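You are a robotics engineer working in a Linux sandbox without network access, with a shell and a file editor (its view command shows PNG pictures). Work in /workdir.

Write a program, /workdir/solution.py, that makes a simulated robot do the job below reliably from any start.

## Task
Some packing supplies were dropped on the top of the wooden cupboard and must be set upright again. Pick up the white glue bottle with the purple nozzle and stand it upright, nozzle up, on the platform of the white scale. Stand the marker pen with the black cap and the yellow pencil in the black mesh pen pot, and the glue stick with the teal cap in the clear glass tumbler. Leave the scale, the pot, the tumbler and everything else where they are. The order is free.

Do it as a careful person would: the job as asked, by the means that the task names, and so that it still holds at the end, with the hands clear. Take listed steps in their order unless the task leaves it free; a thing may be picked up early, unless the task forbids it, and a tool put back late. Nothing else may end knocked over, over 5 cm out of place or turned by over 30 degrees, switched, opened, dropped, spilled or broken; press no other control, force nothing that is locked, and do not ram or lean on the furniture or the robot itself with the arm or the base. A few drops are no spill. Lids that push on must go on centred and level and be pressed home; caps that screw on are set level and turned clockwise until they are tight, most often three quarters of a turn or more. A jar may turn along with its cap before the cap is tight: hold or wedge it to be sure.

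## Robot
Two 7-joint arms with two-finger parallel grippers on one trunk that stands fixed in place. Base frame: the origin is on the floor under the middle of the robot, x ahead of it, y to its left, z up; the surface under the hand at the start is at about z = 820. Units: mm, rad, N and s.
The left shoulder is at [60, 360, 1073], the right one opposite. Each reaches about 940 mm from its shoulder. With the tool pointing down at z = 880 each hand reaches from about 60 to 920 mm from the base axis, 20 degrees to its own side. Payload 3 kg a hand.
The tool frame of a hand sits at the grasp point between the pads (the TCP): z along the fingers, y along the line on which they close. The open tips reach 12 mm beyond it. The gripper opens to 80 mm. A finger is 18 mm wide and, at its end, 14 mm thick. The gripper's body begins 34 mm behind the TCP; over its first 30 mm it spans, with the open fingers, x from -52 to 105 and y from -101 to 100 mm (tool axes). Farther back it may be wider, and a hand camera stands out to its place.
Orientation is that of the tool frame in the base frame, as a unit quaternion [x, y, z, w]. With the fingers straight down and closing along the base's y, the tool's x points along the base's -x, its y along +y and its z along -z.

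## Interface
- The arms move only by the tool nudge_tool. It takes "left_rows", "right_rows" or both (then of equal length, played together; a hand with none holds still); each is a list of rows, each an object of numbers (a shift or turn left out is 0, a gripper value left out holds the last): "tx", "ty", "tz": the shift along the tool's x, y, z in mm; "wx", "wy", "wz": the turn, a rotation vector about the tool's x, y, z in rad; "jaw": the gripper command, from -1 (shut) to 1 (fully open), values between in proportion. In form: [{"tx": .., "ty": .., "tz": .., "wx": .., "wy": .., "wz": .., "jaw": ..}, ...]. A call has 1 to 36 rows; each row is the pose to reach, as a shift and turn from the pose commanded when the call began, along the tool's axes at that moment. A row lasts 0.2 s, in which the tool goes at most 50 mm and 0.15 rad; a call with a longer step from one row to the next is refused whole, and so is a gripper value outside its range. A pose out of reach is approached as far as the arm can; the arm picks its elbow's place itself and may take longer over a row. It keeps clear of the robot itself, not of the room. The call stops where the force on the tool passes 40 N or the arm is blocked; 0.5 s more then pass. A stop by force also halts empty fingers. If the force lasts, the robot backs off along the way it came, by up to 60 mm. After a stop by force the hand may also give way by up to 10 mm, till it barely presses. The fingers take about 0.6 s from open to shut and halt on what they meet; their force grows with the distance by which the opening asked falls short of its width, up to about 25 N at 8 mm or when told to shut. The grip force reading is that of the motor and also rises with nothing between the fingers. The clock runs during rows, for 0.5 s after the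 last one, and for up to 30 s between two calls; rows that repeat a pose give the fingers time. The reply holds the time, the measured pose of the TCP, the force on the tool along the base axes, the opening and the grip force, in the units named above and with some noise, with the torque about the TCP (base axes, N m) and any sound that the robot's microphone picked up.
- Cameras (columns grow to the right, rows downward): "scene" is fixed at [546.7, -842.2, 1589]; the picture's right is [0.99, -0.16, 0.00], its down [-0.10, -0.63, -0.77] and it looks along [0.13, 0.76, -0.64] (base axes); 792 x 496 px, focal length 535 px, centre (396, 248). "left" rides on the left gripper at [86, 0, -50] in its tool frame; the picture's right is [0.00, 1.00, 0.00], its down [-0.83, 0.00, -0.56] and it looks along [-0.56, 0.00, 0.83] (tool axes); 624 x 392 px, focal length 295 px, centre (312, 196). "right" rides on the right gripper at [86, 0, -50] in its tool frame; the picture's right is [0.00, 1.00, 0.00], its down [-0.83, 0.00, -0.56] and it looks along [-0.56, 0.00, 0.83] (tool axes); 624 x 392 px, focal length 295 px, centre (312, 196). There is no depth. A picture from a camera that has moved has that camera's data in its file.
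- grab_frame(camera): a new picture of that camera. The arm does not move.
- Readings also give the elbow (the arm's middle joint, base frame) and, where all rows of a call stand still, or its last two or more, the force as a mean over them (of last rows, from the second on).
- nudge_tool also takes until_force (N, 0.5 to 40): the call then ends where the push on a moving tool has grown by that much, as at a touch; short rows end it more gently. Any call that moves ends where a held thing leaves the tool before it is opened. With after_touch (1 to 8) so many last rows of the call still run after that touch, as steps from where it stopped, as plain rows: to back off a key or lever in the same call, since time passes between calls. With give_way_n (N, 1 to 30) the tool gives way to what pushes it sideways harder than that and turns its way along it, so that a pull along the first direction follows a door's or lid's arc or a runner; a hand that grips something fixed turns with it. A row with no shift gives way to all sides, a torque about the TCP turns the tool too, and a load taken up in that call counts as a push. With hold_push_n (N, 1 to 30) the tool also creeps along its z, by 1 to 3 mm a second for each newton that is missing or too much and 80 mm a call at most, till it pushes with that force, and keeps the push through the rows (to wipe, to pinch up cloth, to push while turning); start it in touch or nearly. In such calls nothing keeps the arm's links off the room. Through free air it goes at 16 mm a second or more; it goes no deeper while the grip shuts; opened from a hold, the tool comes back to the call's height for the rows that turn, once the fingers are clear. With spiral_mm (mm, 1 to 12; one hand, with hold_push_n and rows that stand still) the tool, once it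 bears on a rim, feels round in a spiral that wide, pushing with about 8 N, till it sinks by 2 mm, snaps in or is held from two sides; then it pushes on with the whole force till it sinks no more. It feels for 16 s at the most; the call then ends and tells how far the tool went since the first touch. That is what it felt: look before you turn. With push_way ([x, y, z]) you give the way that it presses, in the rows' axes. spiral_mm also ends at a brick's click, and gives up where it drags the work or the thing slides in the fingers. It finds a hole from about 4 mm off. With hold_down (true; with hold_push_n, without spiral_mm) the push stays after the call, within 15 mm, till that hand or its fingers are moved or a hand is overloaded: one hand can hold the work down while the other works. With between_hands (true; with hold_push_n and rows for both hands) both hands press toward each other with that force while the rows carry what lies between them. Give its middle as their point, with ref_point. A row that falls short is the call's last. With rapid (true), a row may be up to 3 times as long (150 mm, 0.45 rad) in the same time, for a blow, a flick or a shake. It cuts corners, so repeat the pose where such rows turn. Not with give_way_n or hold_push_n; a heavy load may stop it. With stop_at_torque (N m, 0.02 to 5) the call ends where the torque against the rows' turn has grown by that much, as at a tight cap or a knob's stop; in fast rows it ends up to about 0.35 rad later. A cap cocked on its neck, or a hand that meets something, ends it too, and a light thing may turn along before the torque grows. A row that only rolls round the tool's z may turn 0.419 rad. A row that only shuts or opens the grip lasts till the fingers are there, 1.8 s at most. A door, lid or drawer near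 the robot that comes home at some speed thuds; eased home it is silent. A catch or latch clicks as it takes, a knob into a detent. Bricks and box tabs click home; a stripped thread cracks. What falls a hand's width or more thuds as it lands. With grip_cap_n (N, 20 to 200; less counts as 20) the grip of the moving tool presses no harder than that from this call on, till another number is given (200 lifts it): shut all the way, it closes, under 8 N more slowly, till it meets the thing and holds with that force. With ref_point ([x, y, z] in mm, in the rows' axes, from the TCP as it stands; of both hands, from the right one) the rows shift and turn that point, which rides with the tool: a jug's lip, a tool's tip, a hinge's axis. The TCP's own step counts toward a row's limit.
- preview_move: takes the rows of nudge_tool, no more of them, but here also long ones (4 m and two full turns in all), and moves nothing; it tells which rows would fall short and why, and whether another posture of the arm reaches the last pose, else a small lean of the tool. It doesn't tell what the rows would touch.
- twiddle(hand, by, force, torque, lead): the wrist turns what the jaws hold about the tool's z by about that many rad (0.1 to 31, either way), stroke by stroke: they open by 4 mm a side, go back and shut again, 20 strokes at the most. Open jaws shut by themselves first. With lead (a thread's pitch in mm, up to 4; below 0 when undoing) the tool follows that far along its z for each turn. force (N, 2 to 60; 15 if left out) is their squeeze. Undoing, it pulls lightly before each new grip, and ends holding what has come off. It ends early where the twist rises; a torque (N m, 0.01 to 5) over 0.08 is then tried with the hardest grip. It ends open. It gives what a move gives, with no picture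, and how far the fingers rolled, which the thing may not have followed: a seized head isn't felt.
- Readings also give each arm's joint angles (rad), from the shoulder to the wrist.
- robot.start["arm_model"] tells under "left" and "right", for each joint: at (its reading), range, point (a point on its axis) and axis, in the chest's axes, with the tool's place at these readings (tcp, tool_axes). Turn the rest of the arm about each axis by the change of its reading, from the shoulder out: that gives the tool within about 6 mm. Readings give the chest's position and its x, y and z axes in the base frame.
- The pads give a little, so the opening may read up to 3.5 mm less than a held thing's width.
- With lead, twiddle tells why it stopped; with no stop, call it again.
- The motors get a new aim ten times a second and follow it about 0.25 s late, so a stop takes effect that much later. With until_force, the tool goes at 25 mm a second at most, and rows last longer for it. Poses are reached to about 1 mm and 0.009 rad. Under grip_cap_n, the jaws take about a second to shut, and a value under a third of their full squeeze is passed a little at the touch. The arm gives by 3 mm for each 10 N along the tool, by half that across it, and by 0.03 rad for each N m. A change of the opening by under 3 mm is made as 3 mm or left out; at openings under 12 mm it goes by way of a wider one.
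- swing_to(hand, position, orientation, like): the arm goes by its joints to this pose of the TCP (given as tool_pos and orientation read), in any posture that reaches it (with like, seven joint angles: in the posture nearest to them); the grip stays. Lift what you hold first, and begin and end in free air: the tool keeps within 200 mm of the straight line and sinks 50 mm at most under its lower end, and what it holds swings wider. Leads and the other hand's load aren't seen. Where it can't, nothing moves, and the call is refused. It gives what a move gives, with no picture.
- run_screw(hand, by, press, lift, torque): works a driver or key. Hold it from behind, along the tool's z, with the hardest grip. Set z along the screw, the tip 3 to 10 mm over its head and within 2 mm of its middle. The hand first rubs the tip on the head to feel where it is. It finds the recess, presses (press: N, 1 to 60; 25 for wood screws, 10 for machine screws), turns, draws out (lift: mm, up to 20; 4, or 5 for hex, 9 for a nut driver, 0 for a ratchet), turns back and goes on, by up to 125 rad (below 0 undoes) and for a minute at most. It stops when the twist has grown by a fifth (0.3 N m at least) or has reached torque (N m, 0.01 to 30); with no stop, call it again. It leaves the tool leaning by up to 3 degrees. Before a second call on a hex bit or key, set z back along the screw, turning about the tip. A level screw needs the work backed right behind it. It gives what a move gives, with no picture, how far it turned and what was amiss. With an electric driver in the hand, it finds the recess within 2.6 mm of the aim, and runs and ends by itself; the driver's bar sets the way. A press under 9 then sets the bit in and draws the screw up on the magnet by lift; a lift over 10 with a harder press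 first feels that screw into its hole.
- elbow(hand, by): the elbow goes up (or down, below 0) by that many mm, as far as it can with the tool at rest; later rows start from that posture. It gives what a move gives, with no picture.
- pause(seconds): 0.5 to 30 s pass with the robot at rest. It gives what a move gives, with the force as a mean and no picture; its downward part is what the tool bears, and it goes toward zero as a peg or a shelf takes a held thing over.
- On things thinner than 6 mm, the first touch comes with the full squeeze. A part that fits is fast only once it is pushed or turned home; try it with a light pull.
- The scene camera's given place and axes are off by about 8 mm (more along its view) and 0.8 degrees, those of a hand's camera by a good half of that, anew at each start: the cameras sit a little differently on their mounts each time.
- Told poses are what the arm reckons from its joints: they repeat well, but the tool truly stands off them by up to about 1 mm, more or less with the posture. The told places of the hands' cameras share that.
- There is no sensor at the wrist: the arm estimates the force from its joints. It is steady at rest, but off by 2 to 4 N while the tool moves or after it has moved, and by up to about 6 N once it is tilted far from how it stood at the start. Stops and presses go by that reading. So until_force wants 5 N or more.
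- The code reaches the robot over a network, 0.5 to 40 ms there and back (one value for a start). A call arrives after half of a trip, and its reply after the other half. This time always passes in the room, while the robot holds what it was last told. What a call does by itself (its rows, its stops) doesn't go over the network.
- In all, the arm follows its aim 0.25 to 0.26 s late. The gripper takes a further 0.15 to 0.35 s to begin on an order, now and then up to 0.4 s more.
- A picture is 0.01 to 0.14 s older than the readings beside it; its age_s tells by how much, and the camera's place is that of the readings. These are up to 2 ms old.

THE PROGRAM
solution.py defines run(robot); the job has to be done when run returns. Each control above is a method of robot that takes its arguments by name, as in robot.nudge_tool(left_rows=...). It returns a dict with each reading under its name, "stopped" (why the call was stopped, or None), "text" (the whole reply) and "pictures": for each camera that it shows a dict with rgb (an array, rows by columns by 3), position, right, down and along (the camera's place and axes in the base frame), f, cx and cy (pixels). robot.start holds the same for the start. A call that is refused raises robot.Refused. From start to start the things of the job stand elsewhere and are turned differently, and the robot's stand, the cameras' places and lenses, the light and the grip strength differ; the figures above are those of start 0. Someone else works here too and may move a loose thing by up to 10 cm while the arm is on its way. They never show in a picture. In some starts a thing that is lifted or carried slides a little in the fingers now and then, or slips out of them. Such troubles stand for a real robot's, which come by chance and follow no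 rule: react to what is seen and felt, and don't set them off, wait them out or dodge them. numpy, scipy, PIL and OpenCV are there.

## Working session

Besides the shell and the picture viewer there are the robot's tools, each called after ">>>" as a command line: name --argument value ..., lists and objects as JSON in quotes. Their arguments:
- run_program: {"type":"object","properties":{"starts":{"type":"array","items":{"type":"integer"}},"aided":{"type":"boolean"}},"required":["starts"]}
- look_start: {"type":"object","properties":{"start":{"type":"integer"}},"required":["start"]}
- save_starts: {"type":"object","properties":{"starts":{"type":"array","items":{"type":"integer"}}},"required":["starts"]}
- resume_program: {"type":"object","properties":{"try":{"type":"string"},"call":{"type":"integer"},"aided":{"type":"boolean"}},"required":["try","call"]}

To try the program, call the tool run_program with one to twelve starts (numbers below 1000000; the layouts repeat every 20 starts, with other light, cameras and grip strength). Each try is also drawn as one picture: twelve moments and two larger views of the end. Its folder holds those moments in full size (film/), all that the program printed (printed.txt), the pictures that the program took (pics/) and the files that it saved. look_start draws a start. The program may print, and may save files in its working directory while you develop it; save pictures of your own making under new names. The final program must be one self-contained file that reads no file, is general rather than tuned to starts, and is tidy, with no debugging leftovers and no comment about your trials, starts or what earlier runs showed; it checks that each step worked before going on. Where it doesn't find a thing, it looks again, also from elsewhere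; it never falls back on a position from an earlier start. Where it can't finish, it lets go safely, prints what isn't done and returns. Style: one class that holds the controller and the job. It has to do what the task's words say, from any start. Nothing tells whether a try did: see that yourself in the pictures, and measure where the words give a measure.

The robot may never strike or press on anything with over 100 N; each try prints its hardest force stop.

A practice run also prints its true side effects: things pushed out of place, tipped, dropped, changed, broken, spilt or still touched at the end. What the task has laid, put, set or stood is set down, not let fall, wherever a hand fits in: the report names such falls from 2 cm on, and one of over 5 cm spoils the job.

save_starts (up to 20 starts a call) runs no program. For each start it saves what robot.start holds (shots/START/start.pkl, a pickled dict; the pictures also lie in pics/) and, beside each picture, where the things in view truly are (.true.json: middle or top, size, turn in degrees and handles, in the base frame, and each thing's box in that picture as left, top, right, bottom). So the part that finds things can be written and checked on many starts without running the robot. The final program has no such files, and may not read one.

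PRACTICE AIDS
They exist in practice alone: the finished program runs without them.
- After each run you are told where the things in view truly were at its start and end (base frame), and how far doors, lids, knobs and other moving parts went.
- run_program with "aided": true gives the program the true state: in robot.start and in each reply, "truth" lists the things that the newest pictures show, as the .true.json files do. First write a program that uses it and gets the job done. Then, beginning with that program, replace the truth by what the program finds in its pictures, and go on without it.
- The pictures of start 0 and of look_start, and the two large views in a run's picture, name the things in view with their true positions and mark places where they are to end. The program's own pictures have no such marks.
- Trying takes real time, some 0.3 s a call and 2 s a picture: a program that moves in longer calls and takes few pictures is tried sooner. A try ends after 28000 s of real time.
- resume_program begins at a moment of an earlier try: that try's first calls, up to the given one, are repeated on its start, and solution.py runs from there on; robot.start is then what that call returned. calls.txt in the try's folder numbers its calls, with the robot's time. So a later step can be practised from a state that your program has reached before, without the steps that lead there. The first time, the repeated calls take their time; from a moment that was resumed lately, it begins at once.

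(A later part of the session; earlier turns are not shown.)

```bash
cd /workdir; ls dev; wc -l dev/p*.py; ls runs | tail -20
```

```text
__pycache__
cache_0.pkl
cache_1.pkl
cache_10.pkl
cache_11.pkl
cache_12.pkl
cache_13.pkl
cache_14.pkl
cache_15.pkl
cache_16.pkl
cache_17.pkl
cache_18.pkl
cache_19.pkl
cache_2.pkl
cache_3.pkl
cache_4.pkl
cache_5.pkl
cache_6.pkl
cache_7.pkl
cache_8.pkl
cache_9.pkl
cal.py
col.py
common.py
data.py
debug.py
ed.py
fake.py
lg.py
lib.py
m2.py
meas.py
mk.sh
p1_vision.py
p1b_scene.py
p2_plan.py
p3_job.py
rv.py
sol.py
t1.py
t10.py
t11.py
t12.py
t2.py
t3.py
t4.py
t5.py
t6.py
t7.py
t8.py
t9.py
vis.py
world_0.pkl
world_1.pkl
world_10.pkl
world_11.pkl
world_12.pkl
world_13.pkl
world_14.pkl
world_15.pkl
world_16.pkl
world_17.pkl
world_18.pkl
world_19.pkl
world_2.pkl
world_3.pkl
world_4.pkl
world_5.pkl
world_6.pkl
world_7.pkl
world_8.pkl
world_9.pkl
  549 dev/p1_vision.py
  200 dev/p1b_scene.py
  460 dev/p2_plan.py
  477 dev/p3_job.py
 1686 total
006_start33
006_start34
006_start35
006_start36
006_start37
006_start38
006_start39
007_start1
008_start1
008_start16
009_start1
009_start16
010_start1
010_start10
010_start16
010_start8
011_start0
011_start11
011_start5
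011_start8
```

```bash
cd /workdir/dev; cat p2_plan.py
```

```text
# ---------------------------------------------------------------- the robot's body

# Balls (x, y, z, radius) in the tool frame; a finger's y counts outward from the face of its pad.
FINGER = np.array([(x, y, 10.5, 1) for x in (-8, 8) for y in (1, 13)]
                  + [(-2, 7, 4.5, 7), (2, 7, 4.5, 7), (-5, 11, -4, 4), (5, 11, -4, 4),
                     (0, 10, -8, 9.5), (0, 13, -18, 11.5), (0, 15, -29, 12)], float)
PALM = np.array([(0, y, -56, 25) for y in np.linspace(-78, 78, 7)] + [(0, y, -82, 29) for y in (-75, -38, 38, 75)]
                + [(x, y, -47, 14) for x in (-7, 7) for y in (-88, 88)]
                + [(-40, y, z, 17) for y in (-6, 6) for z in (-52, -70)]
                + [(91, 0, -65, 24), (62, 0, -78, 13), (40, 0, -86, 13), (0, -95, -105, 22),
                   (-42, 42, -130, 36), (0, 0, -120, 48), (0, 0, -165, 58), (0, 0, -220, 75)], float)
# Balls along the arm: between which two joints, how far along, radius.
LINKS = np.array([(1, 2, 0.6, 90), (2, 3, 0.5, 100), (3, 4, 0.25, 90), (3, 4, 0.5, 85), (3, 4, 0.75, 90),
                  (4, 5, 0, 95)])
FINGERS = np.arange(2 * len(FINGER) + len(PALM)) < 2 * len(FINGER)
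WRIST, ARM_GAP = 207.0, 15.0
RESTING_JOINTS = np.array([0.0, -0.3, 0.0, 1.6, 0.0, 1.6, -0.8])
JOINT_CARE = np.array([1.0, 1.0, 1.5, 0.3, 0.7, 0.5, 0.1])
SEEDS = RESTING_JOINTS + np.array([(0, 0, 0, 0, q5, 0, q7) for q5 in (-1, 1) for q7 in (-1.5, 1.5)])
SPOKES = unit(np.delete(np.stack(combinations(*[(-1, 0, 1)] * 3), -1), 13, 0))


def hand_balls(width):
    """The balls of both fingers at this opening, then those of the rest of the hand."""
    finger = FINGER + np.multiply.outer(np.asarray(width)[..., None] / 2, (0, 1, 0, 0))
    return np.concatenate([finger, finger * (1, -1, 1, 1), np.broadcast_to(PALM, finger.shape[:-2] + PALM.shape)], -2)


def placed(pose, balls):
    middles = moved(pose, balls[..., :3])
    return np.concatenate([middles, np.broadcast_to(balls[..., 3:], middles.shape[:-1] + (1,))], -1)


def link_balls(joints):
    a, b = (joints[..., LINKS[:, k].astype(int), :] for k in (0, 1))
    middles = a + (b - a) * LINKS[:, 2:3]
    return np.concatenate([middles, np.broadcast_to(LINKS[:, 3:], middles.shape[:-1] + (1,))], -1)


def skin(balls):
    """Points on these balls."""
    return (balls[:, None, :3] + balls[:, None, 3:] * SPOKES).reshape(-1, 3)


def make_arm(model, chest, camera):
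    axes, tool = unit(model["axis"]), np.array(model["tool_axes"], float)
    cross = np.array([np.cross(np.eye(3), axis) for axis in axes])
    low, high = np.array(model["range"], float).T
    return Record(at=np.array(model["at"], float), low=low, high=high, points=np.array(model["point"]) + chest,
                  axes=axes, cross=cross, camera=camera, tool=frame(np.array(model["tcp"]) + chest, tool[2], tool[0]))


def forward(arm, postures):
    """The tool's poses, the joints' places and the joints' axes for rows of joint angles."""
    angles = postures - arm.at
    turns = np.eye(3) + np.sin(angles)[..., None, None] * arm.cross
    turns += (1 - np.cos(angles))[..., None, None] * (arm.cross @ arm.cross)
    pose, points, axes = np.tile(np.eye(4), (len(postures), 1, 1)), [], []
    spin, shift = np.tile(np.eye(3), (len(postures), 1, 1)), 0
    for j in range(7):
        points.append(spin @ arm.points[j] + shift)
        axes.append(spin @ arm.axes[j])
        spin = spin @ turns[:, j]
        shift = points[j] - spin @ arm.points[j]
    pose[:, :3, :3], pose[:, :3, 3] = spin, shift
    return pose @ arm.tool, np.stack(points, 1), np.stack(axes, 1)


def jacobian(tools, points, axes):
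    return np.swapaxes(np.concatenate([np.cross(axes, tools[:, None, :3, 3] - points) / 300, axes], -1), 1, 2)


def solve(arm, goals, postures, steps=30, relax=True):
    """Postures near the given ones that put the tool at the goals, and which of them do.

    With relax the spare freedom takes the joints away from their stops; else they move as little as they can."""
    for step in range(steps + 1):
        tools, points, axes = forward(arm, postures)
        spin = Rotation.from_matrix(goals[:, :3, :3] @ np.swapaxes(tools[:, :3, :3], 1, 2)).as_rotvec()
        miss = np.hstack([(goals - tools)[:, :3, 3] / 300, spin])
        if step == steps:
            return postures, length(miss) < 0.004
        slope, drift = jacobian(tools, points, axes), np.zeros_like(postures)
        if relax and step < steps - 4:
            drift = 0.1 * JOINT_CARE * (RESTING_JOINTS - postures) + 0.5 * (
                np.maximum(arm.low + 0.7 - postures, 0) - np.maximum(postures - arm.high + 0.7, 0))
        miss = miss * np.minimum(1, 0.6 / (length(miss) + 1e-9))[:, None] - (slope @ drift[..., None])[..., 0]
        pull = np.linalg.solve(slope @ np.swapaxes(slope, 1, 2) + 0.002 * np.eye(6), miss[..., None])
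        postures = np.clip(postures + drift + (pull * slope).sum(1), arm.low + 0.05, arm.high - 0.05)


def strain(arm, postures):
    """The cost of postures; it grows near the joints' stops and where the arm loses a direction of motion."""
    slope = jacobian(*forward(arm, postures))
    mobility = np.sqrt(np.abs(np.linalg.eigvalsh(slope @ np.swapaxes(slope, 1, 2))[:, 0]))
    margin = np.minimum(postures - arm.low, arm.high - postures)
    cost = (np.maximum(0.55 - margin, 0) ** 2).sum(1) * 30 + np.maximum(0.25 - mobility, 0) ** 2 * 150
    cost += 0.2 * (JOINT_CARE * (postures - RESTING_JOINTS) ** 2).sum(1)
    return np.where((margin.min(1) > 0.17) & (mobility > 0.06) & (postures[:, 3] > 0.6), cost, np.inf)


def reach_cost(arm, tools):
    """A quick guess at how hard these poses are to reach."""
    far = length(tools[..., :3, 3] - WRIST * tools[..., :3, 2] - arm.points[0])
    return np.where((far < 795) & (tools[..., 2, 2] < 0.12), np.maximum(far - 690, 0) ** 2 / 2500, np.inf)


def best_postures(world, hand, tools):
    """For each pose of the tool the best posture found and its cost."""
    arm, now = world.arms[hand], world.postures[hand]
    seeds = np.vstack([SEEDS, now])
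    postures, fits = solve(arm, np.repeat(tools, len(seeds), 0), np.tile(seeds, (len(tools), 1)))
    cost = np.full(len(postures), np.inf)
    gap = clearance(world, link_balls(forward(arm, postures[fits])[1]))
    cost[fits] = strain(arm, postures[fits]) + tightness(gap) + 0.25 * length(postures[fits] - now)
    best = cost.reshape(-1, len(seeds)).argmin(1) + len(seeds) * np.arange(len(tools))
    return postures[best], cost[best]


# ---------------------------------------------------------------- keeping clear

def thing_gap(shape, pose, points):
    """About how far points lie outside a shape."""
    x, y, along = np.moveaxis((points - pose[:3, 3]) @ pose[:3, :3], -1, 0)
    radius = np.hypot(x, y) + 1e-6
    skin_at = radius / (np.hypot(x / half_width(shape, along), y / half_width(shape, along, 2)) + 1e-9)
    side, end = radius - np.minimum(skin_at, half_width(shape, along)), np.abs(along) - shape.half
    return np.minimum(np.maximum(side, end), 0) + np.hypot(np.maximum(side, 0), np.maximum(end, 0))


def clearance(world, balls, touching=False):
    """How far each set of balls stays from everything. Those marked as touching may touch the top or the scale."""
    points, radius = balls[..., :3], balls[..., 3]
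    x, y, height = points[..., 0], points[..., 1], points[..., 2] - world.z
    cells = [(x - ROOM_X[0]) / CELL, (y - ROOM_Y[0]) / CELL, height / CELL - 0.5]
    gap = ndimage.map_coordinates(world.clutter, cells, order=1, mode="nearest")
    gap = np.hypot(gap, np.maximum(ROOM_X[0] - x, 0) + np.maximum(height - world.clutter.shape[2] * CELL, 0))
    gap = gap - world.caution
    gap = np.minimum(gap, np.minimum(world.x[1] + 4 - x, np.minimum(y - world.y[0], world.y[1] - y) + 200))
    support = np.maximum(height, world.x[0] - 40 - x)
    for name, pose in world.poses.items():
        if name in SHAPES:
            gap = np.minimum(gap, thing_gap(SHAPES[name], pose, points))
        elif name in CUPS:
            ring = np.hypot(x - pose[0, 3], y - pose[1, 3]) - CUPS[name].radius
            gap = np.minimum(gap, np.hypot(ring, np.maximum(height - CUPS[name].height, 0)) - 2)
        else:
            beside = np.abs((points - pose[:3, 3]) @ pose[:3, :2]) - SCALE.half
            over, rise = beside.max(-1) < 0, height - SCALE.height
            support = np.where(over, rise, support)
            gap = np.minimum(gap, np.where(over, np.inf, np.hypot(length(np.maximum(beside, 0)), np.maximum(rise, 0))))
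    if world.other is not None and gap.size:
        apart = cdist(points.reshape(-1, 3), world.other[:, :3]) - world.other[:, 3]
        gap = np.minimum(gap, apart.min(1).reshape(gap.shape) - ARM_GAP)
    support = np.where(touching & (support - radius > -0.8), np.inf, support)
    return (np.minimum(gap, support) - radius).min(-1)


def tightness(gap):
    """The cost of passing things by that gap."""
    return np.where(gap > 1, 8 * np.exp(-np.abs(gap) / 5) + 2 * np.exp(-np.abs(gap) / 25), np.inf)


def without(world, name):
    return altered(world, poses={other: pose for other, pose in world.poses.items() if other != name})


def swing_is_safe(world, arm, start, end, load, carrying):
    postures = np.linspace(start, end, 6 + int(25 * np.abs(end - start).max()))
    tools, joints, _ = forward(arm, postures)
    balls, path = np.concatenate([placed(tools, load), link_balls(joints)], 1), tools[:, :3, 3]
    gap, gone = clearance(world, balls), np.r_[0, length(np.diff(balls[:, :len(load), :3], axis=0)).mean(1).cumsum()]
    need = np.minimum(np.minimum(gap[0] + 0.1 * gone, gap[-1] + 0.1 * (gone[-1] - gone)) - 3, 35)
    front = min(world.x[0] + 70 if carrying else 350, path[0, 0] - 10, path[-1, 0] - 10)
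    return ((gap > need).all() and length(path - np.linspace(path[0], path[-1], len(path))).max() < 140
            and path[:, 2].min() > path[[0, -1], 2].min() - 30 and path[:, 0].min() > front)


def route(world, hand, goal, load, carrying, spread, stride):
    """Postures, a stride apart at most, by which an arm can swing to the goal posture, or None."""
    arm, start, random = world.arms[hand], world.postures[hand], np.random.default_rng(0)
    if length(goal - start) < stride and swing_is_safe(world, arm, start, goal, load, carrying):
        return [goal]
    nodes = start + (goal - start) * np.clip(random.uniform(-0.2, 1.2, (1500, 1)), 0, 1)
    nodes += random.normal(size=nodes.shape) * random.uniform(0.05, spread, (len(nodes), 1))
    tools, joints, _ = forward(arm, nodes)
    good = clearance(world, np.concatenate([placed(tools, load), link_balls(joints)], 1)) > 40
    good &= (np.minimum(nodes - arm.low, arm.high - nodes).min(1) > 0.2) & (nodes[:, 3] > 0.6)
    good &= tools[:, 0, 3] > (world.x[0] + 70 if carrying else 400)
    good &= tools[:, 2, 3] < world.z + (330 if carrying else 550)
    nodes = np.vstack([start, goal, nodes[good][:120]])
    apart, passed = cdist(nodes, nodes), {}
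    effort = np.where(apart < stride, apart ** 1.2 + 0.5, np.inf)
    for _ in range(700):
        before, path = dijkstra(effort, indices=0, return_predecessors=True)[1], [1]
        if before[1] < 0:
            return None
        while path[0] != 0:
            path.insert(0, before[path[0]])
        for a, b in zip(path, path[1:]):
            if (a, b) not in passed:
                passed[a, b] = swing_is_safe(world, arm, nodes[a], nodes[b], load, carrying)
            if not passed[a, b]:
                effort[a, b] = np.inf
                break
        else:
            return list(nodes[path[1:]])
    return None


def hidden_share(world, places, targets):
    """For each place of a camera: the share of the targets that it can't see."""
    sights = targets + np.linspace(0.06, 0.9, 20)[:, None, None, None] * (places[:, None] - targets)
    sights = np.concatenate([sights, np.zeros(sights.shape[:-1] + (1,))], -1)
    return (clearance(world, np.moveaxis(sights, 0, 2)) < 0).mean(1)


def vantages(world, hand, places, costs, target, load):
    """Postures, best first, in which a hand's camera looks at the target from one of these places."""
    arm = world.arms[hand]
    cameras = frame(places[:, None], (target - places)[:, None], heading(np.arange(5, 360, 30)))
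    cameras[..., :3, :3] = cameras[..., :3, :3] @ turn([-0.15, 0, 0])
    tools = (cameras @ np.linalg.inv(arm.camera)).reshape(-1, 4, 4)
    cost = np.repeat(costs, cameras.shape[1]) + reach_cost(arm, tools) + np.where(tools[:, 0, 3] > 400, 0, np.inf)
    live = np.isfinite(cost)
    cost[live] += tightness(clearance(world, placed(tools[live], load)) - 38)
    order = [k for k in np.argsort(cost)[:120] if np.isfinite(cost[k])]
    if not order:
        return []
    postures, effort = best_postures(world, hand, tools[order])
    effort += cost[order] + 0.5 * length(postures - world.postures[hand])
    return [postures[k] for k in np.argsort(effort)[:4] if np.isfinite(effort[k])]


# ---------------------------------------------------------------- grasps and moves

def make_grasps(name):
    """Ways to hold a thing: the tool's pose in the thing's frame, the width held and a cost."""
    shape, grasps = SHAPES[name], []
    for along, roll, bite, cost in HOLDS[name]:
        width = 2 * length(heading(roll)[:2] * (half_width(shape, along), half_width(shape, along, 2)))
        for slant, side in zip(*combinations(SLANTS, (1, -1))):
            out, back = heading(roll + 90), heading(roll + 90, slant)
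            depth = max(11.5 * (back @ out) + 9 * abs(back[2]) - bite, 0)
            pose = frame(along * UP + depth * out, -back, side * np.cross(heading(roll), back))
            balls = placed(pose, hand_balls([width + 12, width]))
            gap = thing_gap(shape, np.eye(4), balls[..., :3]) - balls[..., 3]
            if gap[0].min() > 1.5 and gap[1].min() > -1.5:
                grasps.append(Record(pose=pose, width=width, cost=cost))
    return grasps


def rolled(shape, pose):
    """The poses that a shape can't be told from."""
    angles = np.arange(0, 360, 15 if shape.round else 180)
    if shape.round:
        pose = frame(pose[:3, 3], pose[:3, 2], np.cross(UP, pose[:3, 2]) + (1e-6, 0, 0))
    return pose @ frame(np.zeros(3), UP, heading(angles))


def thing_balls(shape):
    along = np.linspace(-1, 1, 13) * shape.half
    wide, thick = half_width(shape, along), half_width(shape, along, 2)
    along = np.clip(along, thick - shape.half, shape.half - thick)
    return np.vstack([np.stack([side * (wide - thick), 0 * along, along, thick], 1) for side in (1, -1)[shape.round:]])


def way_free(world, name, pose):
    """The short first shift by which a thing best comes free of its neighbours."""
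    sides = np.vstack([np.zeros(3), 6 * heading(np.arange(0, 360, 45)), 12 * heading(np.arange(0, 360, 45))])
    steps = sides[:, None] + np.array([15, 35, 60, 90])[:, None] * UP
    gap = clearance(world, placed(shifted(pose, steps), thing_balls(SHAPES[name])), True).min(1)
    return sides[np.argmax(np.minimum(gap, 7) - 0.2 * length(sides))] + 15 * UP


def along_way(poses, ways):
    """Poses all along ways that each consist of two shifts from a pose."""
    steps = np.concatenate([np.linspace(0, ways[:, 0], 3)[:-1], np.linspace(ways[:, 0], ways[:, 1], 6)])
    return shifted(poses, steps)


def rate_strokes(world, hand, name, options, rise):
    """Completes options for taking (rise None) or setting down a thing with their ways in and out and their cost."""
    arm, each, taking = world.arms[hand], np.arange(len(options)), rise is None
    tools, things = (np.array([getattr(option, key) for option in options]) for key in ("tool", "thing"))
    widths, back = np.array([option.grasp.width for option in options]), -tools[:, :3, 2]

    def rate(way, balls):
        gaps = clearance(world, placed(along_way(tools, way), balls), FINGERS)
        return tightness(gaps.min(0)) + 0.5 * tightness(gaps[-1] - 12)

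    empty = np.stack([45 * back, HOVER * back if taking else 70 * back + 55 * UP], 1)
    plays = np.array([13, 7] if taking else [13, 7, 4.5])[:, None]
    openings = np.minimum(widths + 2 * plays, 80)
    opened = np.array([rate(empty, hand_balls(opening)) for opening in openings]) + 6 / plays
    first = np.broadcast_to(way_free(world, name, things[0]) if taking else 15 * UP, back.shape)
    ends = [LIFT * UP, LIFT * unit(UP + 3 * back)] if taking else [(rise - 15) * UP]
    ways = np.array([np.stack([first, first + end], 1) for end in ends])
    loaded = np.array([rate(way, hand_balls(widths)) for way in ways])
    if taking:
        gaps = [clearance(world, placed(along_way(things, way)[2:], thing_balls(SHAPES[name]))).min(0) for way in ways]
        loaded[1] += 1 + 0.5 * np.maximum(np.minimum(gaps[0], 10) - gaps[1], 0) ** 2
    opening, full = openings[opened.argmin(0), each], ways[loaded.argmin(0), each]
    postures, cost = best_postures(world, hand, tools)
    cost += opened.min(0) + 0.5 * loaded.min(0)
    for way in (full, empty) if taking else (empty, full):
        entry = postures
        for poses in along_way(tools, way)[2:]:
            entry, fits = solve(arm, poses, entry, 3, relax=False)
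            cost += np.where(fits & (clearance(world, link_balls(forward(arm, entry)[1])) > 0), 0, np.inf)
        cost += 0.3 * strain(arm, entry)
    for k, option in enumerate(options):
        option.cost += cost[k]
        option.opening, option.empty, option.loaded, option.entry = opening[k], empty[k], full[k], entry[k]


def lever(things, tools):
    """How far the heavy bottle's weight acts from the line on which the fingers close."""
    arm = things[..., :3, 3] + BOTTLE_BALANCE * things[..., :3, 2] - tools[..., :3, 3]
    return (np.cross(arm, UP) * tools[..., :3, 1]).sum(-1)


def lifted(name, option):
    """The grasp that a way of taking leads to: held far from its balance, the bottle swings down between the pads."""
    pull = lever(option.thing, option.tool)
    if name != "glue bottle" or abs(pull) < LONGEST_LEVER:
        return option.grasp
    swings = frame(np.zeros(3), heading(0, -np.sign(pull) * np.arange(0, 90, 3)), (1, 0, 0))
    things = option.tool @ swings @ np.linalg.inv(option.grasp.pose)
    thing = things[np.argmax(np.abs(lever(things, option.tool)) < 0.8 * LONGEST_LEVER)]
    return altered(option.grasp, pose=np.linalg.inv(thing) @ option.tool)


def handicap(world, name, things, tools, taking):
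    """The cost of a slanting tool, of a pose like one that has failed, and of the bottle's twist on the pads."""
    cost = (tilt_of(-tools[..., :3, 2]) / 70) ** 4
    for failed in world.failed:
        cost += 4 * (length(moved(tools - failed, 100 * np.eye(3))).max(-1) < 35)
    if name == "glue bottle":
        share = np.abs(lever(things, tools)) / LONGEST_LEVER
        cost += np.where(share < 1, 4.5 * share ** 4, 25 if taking else np.inf)
    return cost


def options_for(world, hand, name, groups, grasps, rise=None, bias=0.0, tries=3, most=350):
    """For each group of poses of a thing and each grasp: the best way to take it (rise None) or set it down there."""
    world, found = without(world, name), {}
    if not len(groups) or not grasps:
        return found
    tools = groups[:, None] @ np.array([grasp.pose for grasp in grasps])[:, None]
    least = np.array([grasp.width + (12 if rise is None else 9) for grasp in grasps])[:, None]
    least = np.broadcast_to(least, tools.shape[:3])
    plain = bias + 0.5 * np.array([grasp.cost for grasp in grasps])[:, None] + handicap(world, name, groups[:, None], tools, rise is None)
    tips = tools[..., 2, 3] + 11.5 * tools[..., 2, 2] - (np.abs(tools[..., 2, :2]) * np.stack([9 + 0 * least, least / 2 + 13], -1)).sum(-1)
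    short = np.maximum(world.z - tips, 0)
    if rise:
        tools, plain = shifted(tools, short[..., None] * UP), plain + short
    rough = np.where(short > (10 if rise else 1), np.inf, plain + reach_cost(world.arms[hand], tools))
    for back in (0, 70):
        live = np.isfinite(rough)
        poses = shifted(tools[live], back * (UP if rise else -tools[live][:, :3, 2]))
        rough[live] += tightness(clearance(world, placed(poses, hand_balls(least[live])), FINGERS))
    ranked = np.argsort(rough, -1)[..., :tries]
    rough = (np.take_along_axis(rough, ranked, -1) + 1.5 * np.arange(ranked.shape[-1])).reshape(len(groups), -1)
    rough += 2 * rough.argsort().argsort()
    picks = [np.unravel_index(k, ranked.shape) for k in rough.argsort(None)[:most] if np.isfinite(rough.flat[k])]
    options = [Record(hand=hand, key=(s, g), grasp=grasps[g], thing=groups[s, k], tool=tools[s, g, k], cost=plain[s, g, k])
               for s, g, k in ((s, g, ranked[s, g, rank]) for s, g, rank in picks)]
    if options:
        rate_strokes(world, hand, name, options, rise)
    for option in sorted(options, key=lambda option: -option.cost):
        if np.isfinite(option.cost):
            found[option.key] = option
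    return found


def corrected(world, name, option):
    """A way of taking a thing, made to suit where the thing has now been found; None if little of it would be left."""
    poses = rolled(SHAPES[name], world.poses[name])
    bias = 20 * length(poses[:, :3, 0] - option.thing[:3, 0])
    fresh = altered(option, thing=poses[bias.argmin()], tool=poses[bias.argmin()] @ option.grasp.pose)
    if length(moved(fresh.tool - option.tool, hand_balls(option.opening)[FINGERS, :3])).max() > 3:
        fresh = options_for(world, option.hand, name, poses[None], [option.grasp], None, bias).get((0, 0))
    return fresh if fresh and length(moved(fresh.tool - option.tool, PALM[:, :3])).max() < 30 else None


def goal_poses(world, name):
    """Poses in which a thing may be let go at its home, their costs, and from how high it has to come down."""
    shape, home = SHAPES[name], world.poses[HOMES[name]]
    if HOMES[name] not in CUPS:
        return on_pan(world, home, np.arange(0, 360, 10)), 0.0, SETTING
    cup, pen = CUPS[HOMES[name]], HOMES[name] == "pen pot"
    offsets = np.vstack([np.zeros(3)] + [far * heading(np.arange(0, 360, 60)) for far in ((10, 21) if pen else (10,))])
    which, spin, lean = combinations(range(len(offsets)), np.arange(0, 360, 15), (8, 17) if pen else (0,))
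    axes = heading(spin - 90, lean)
    middles = home[:3, 3] + offsets[which] + axes * (shape.half - 0.5 * cup.height)
    poses, rise = resting(shape, frame(middles, axes, heading(spin)), world.z + cup.floor), cup.height + 30
    way = shifted(poses[:, None], np.linspace(0, rise, 12)[:, None] * UP)
    gap = clearance(without(world, name), placed(way, thing_balls(shape)), True).min(1)
    return poses[gap > 3], 2 * tightness(gap[gap > 3] - 2), rise


def spare_poses(world, name):
    """Groups of poses on the free part of the top where a thing can wait for another grasp, and their costs."""
    shape, others, front = SHAPES[name], without(world, name), world.x[0]
    spots = level_grid(world.z, 20, (front + 70, front + 300), (-460, 461)).reshape(-1, 3)
    headroom = clearance(others, np.c_[spots + 60 * UP, np.zeros(len(spots))][:, None], True)
    merit = np.minimum(headroom, 110) - 0.08 * np.abs(spots[:, 1]) - 0.1 * np.abs(spots[:, 0] - front - 160)
    aims = [(heading(a), heading(a + 90)) for a in range(0, 360, 30)]
    if HOMES[name] != "pen pot":
        aims += [(UP, heading(a)) for a in range(0, 1 if shape.round else 180, 45)]
    chosen = []
    for axis, across in aims:
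        poses = resting(shape, frame(spots, axis, across), world.z)
        balls = placed(poses, thing_balls(shape))
        room = np.minimum(clearance(without(others, "scale"), balls, True), balls[..., 0].min(1) - front - 35)
        room[clearance(others, balls + (0, 0, 12, 12), True) < 0] = 0
        left = np.where(room > 15, merit + np.minimum(room, 50), -np.inf)
        for _ in range(14 if axis[2] and shape.round else 7):
            if np.isfinite(left.max()):
                chosen.append(poses[left.argmax()])
                left = np.where(length(spots - spots[left.argmax()]) < 75, -np.inf, left)
    costs = [5 * (name == "glue stick" and pose[2, 2] < 0.5) + 4 * ramp(pose[0, 3] - front, 130, 60) for pose in chosen]
    return np.array([rolled(shape, pose) for pose in chosen]), np.reshape(costs, (-1, 1, 1))


def cheapest(name, options, count=40):
    """The best of these options, the grasps that they lead to and their costs."""
    best = sorted(options.values(), key=lambda option: option.cost)[:count]
    return best, [lifted(name, option) for option in best], np.array([option.cost for option in best])[:, None]


def plan_move(world, name):
    """The next move for a thing, or None: how to take it, whether it then goes home, and how to set it down."""
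    poses, bias, rise = goal_poses(world, name)
    takes, ends, plans = {}, {}, []
    for hand in HANDS:
        takes[hand] = options_for(world, hand, name, rolled(SHAPES[name], world.poses[name])[None], GRASPS[name], tries=6)
        ends[hand] = options_for(world, hand, name, poses[None], GRASPS[name], rise, bias, tries=8)
        taken, grasps, costs = cheapest(name, takes[hand])
        puts = options_for(world, hand, name, poses[None], grasps, rise, costs + bias, tries=8)
        plans += [Record(cost=put.cost, take=taken[g], home=True, put=put) for (_, g), put in puts.items()]
    easiest = sum(min((o.cost for hand in HANDS for o in side[hand].values()), default=0) for side in (takes, ends))
    if min((plan.cost for plan in plans), default=np.inf) > easiest + DETOUR:
        spare, waiting = spare_poses(world, name)
        onward = np.full(len(spare), 99.0)
        for hand in HANDS:
            _, grasps, costs = cheapest(name, ends[hand])
            for (s, _), take in options_for(world, hand, name, spare, grasps, None, costs, 2).items():
                onward[s] = min(onward[s], take.cost)
        for hand in HANDS:
            taken, grasps, costs = cheapest(name, takes[hand])
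            puts = options_for(world, hand, name, spare, grasps, SETTING, costs + waiting + onward[:, None, None], 2)
            plans += [Record(cost=put.cost + DETOUR / 2, take=taken[g], home=False, put=put) for (_, g), put in puts.items()]
    return min(plans, key=lambda plan: plan.cost, default=None)


GRASPS = {name: make_grasps(name) for name in SHAPES}
```

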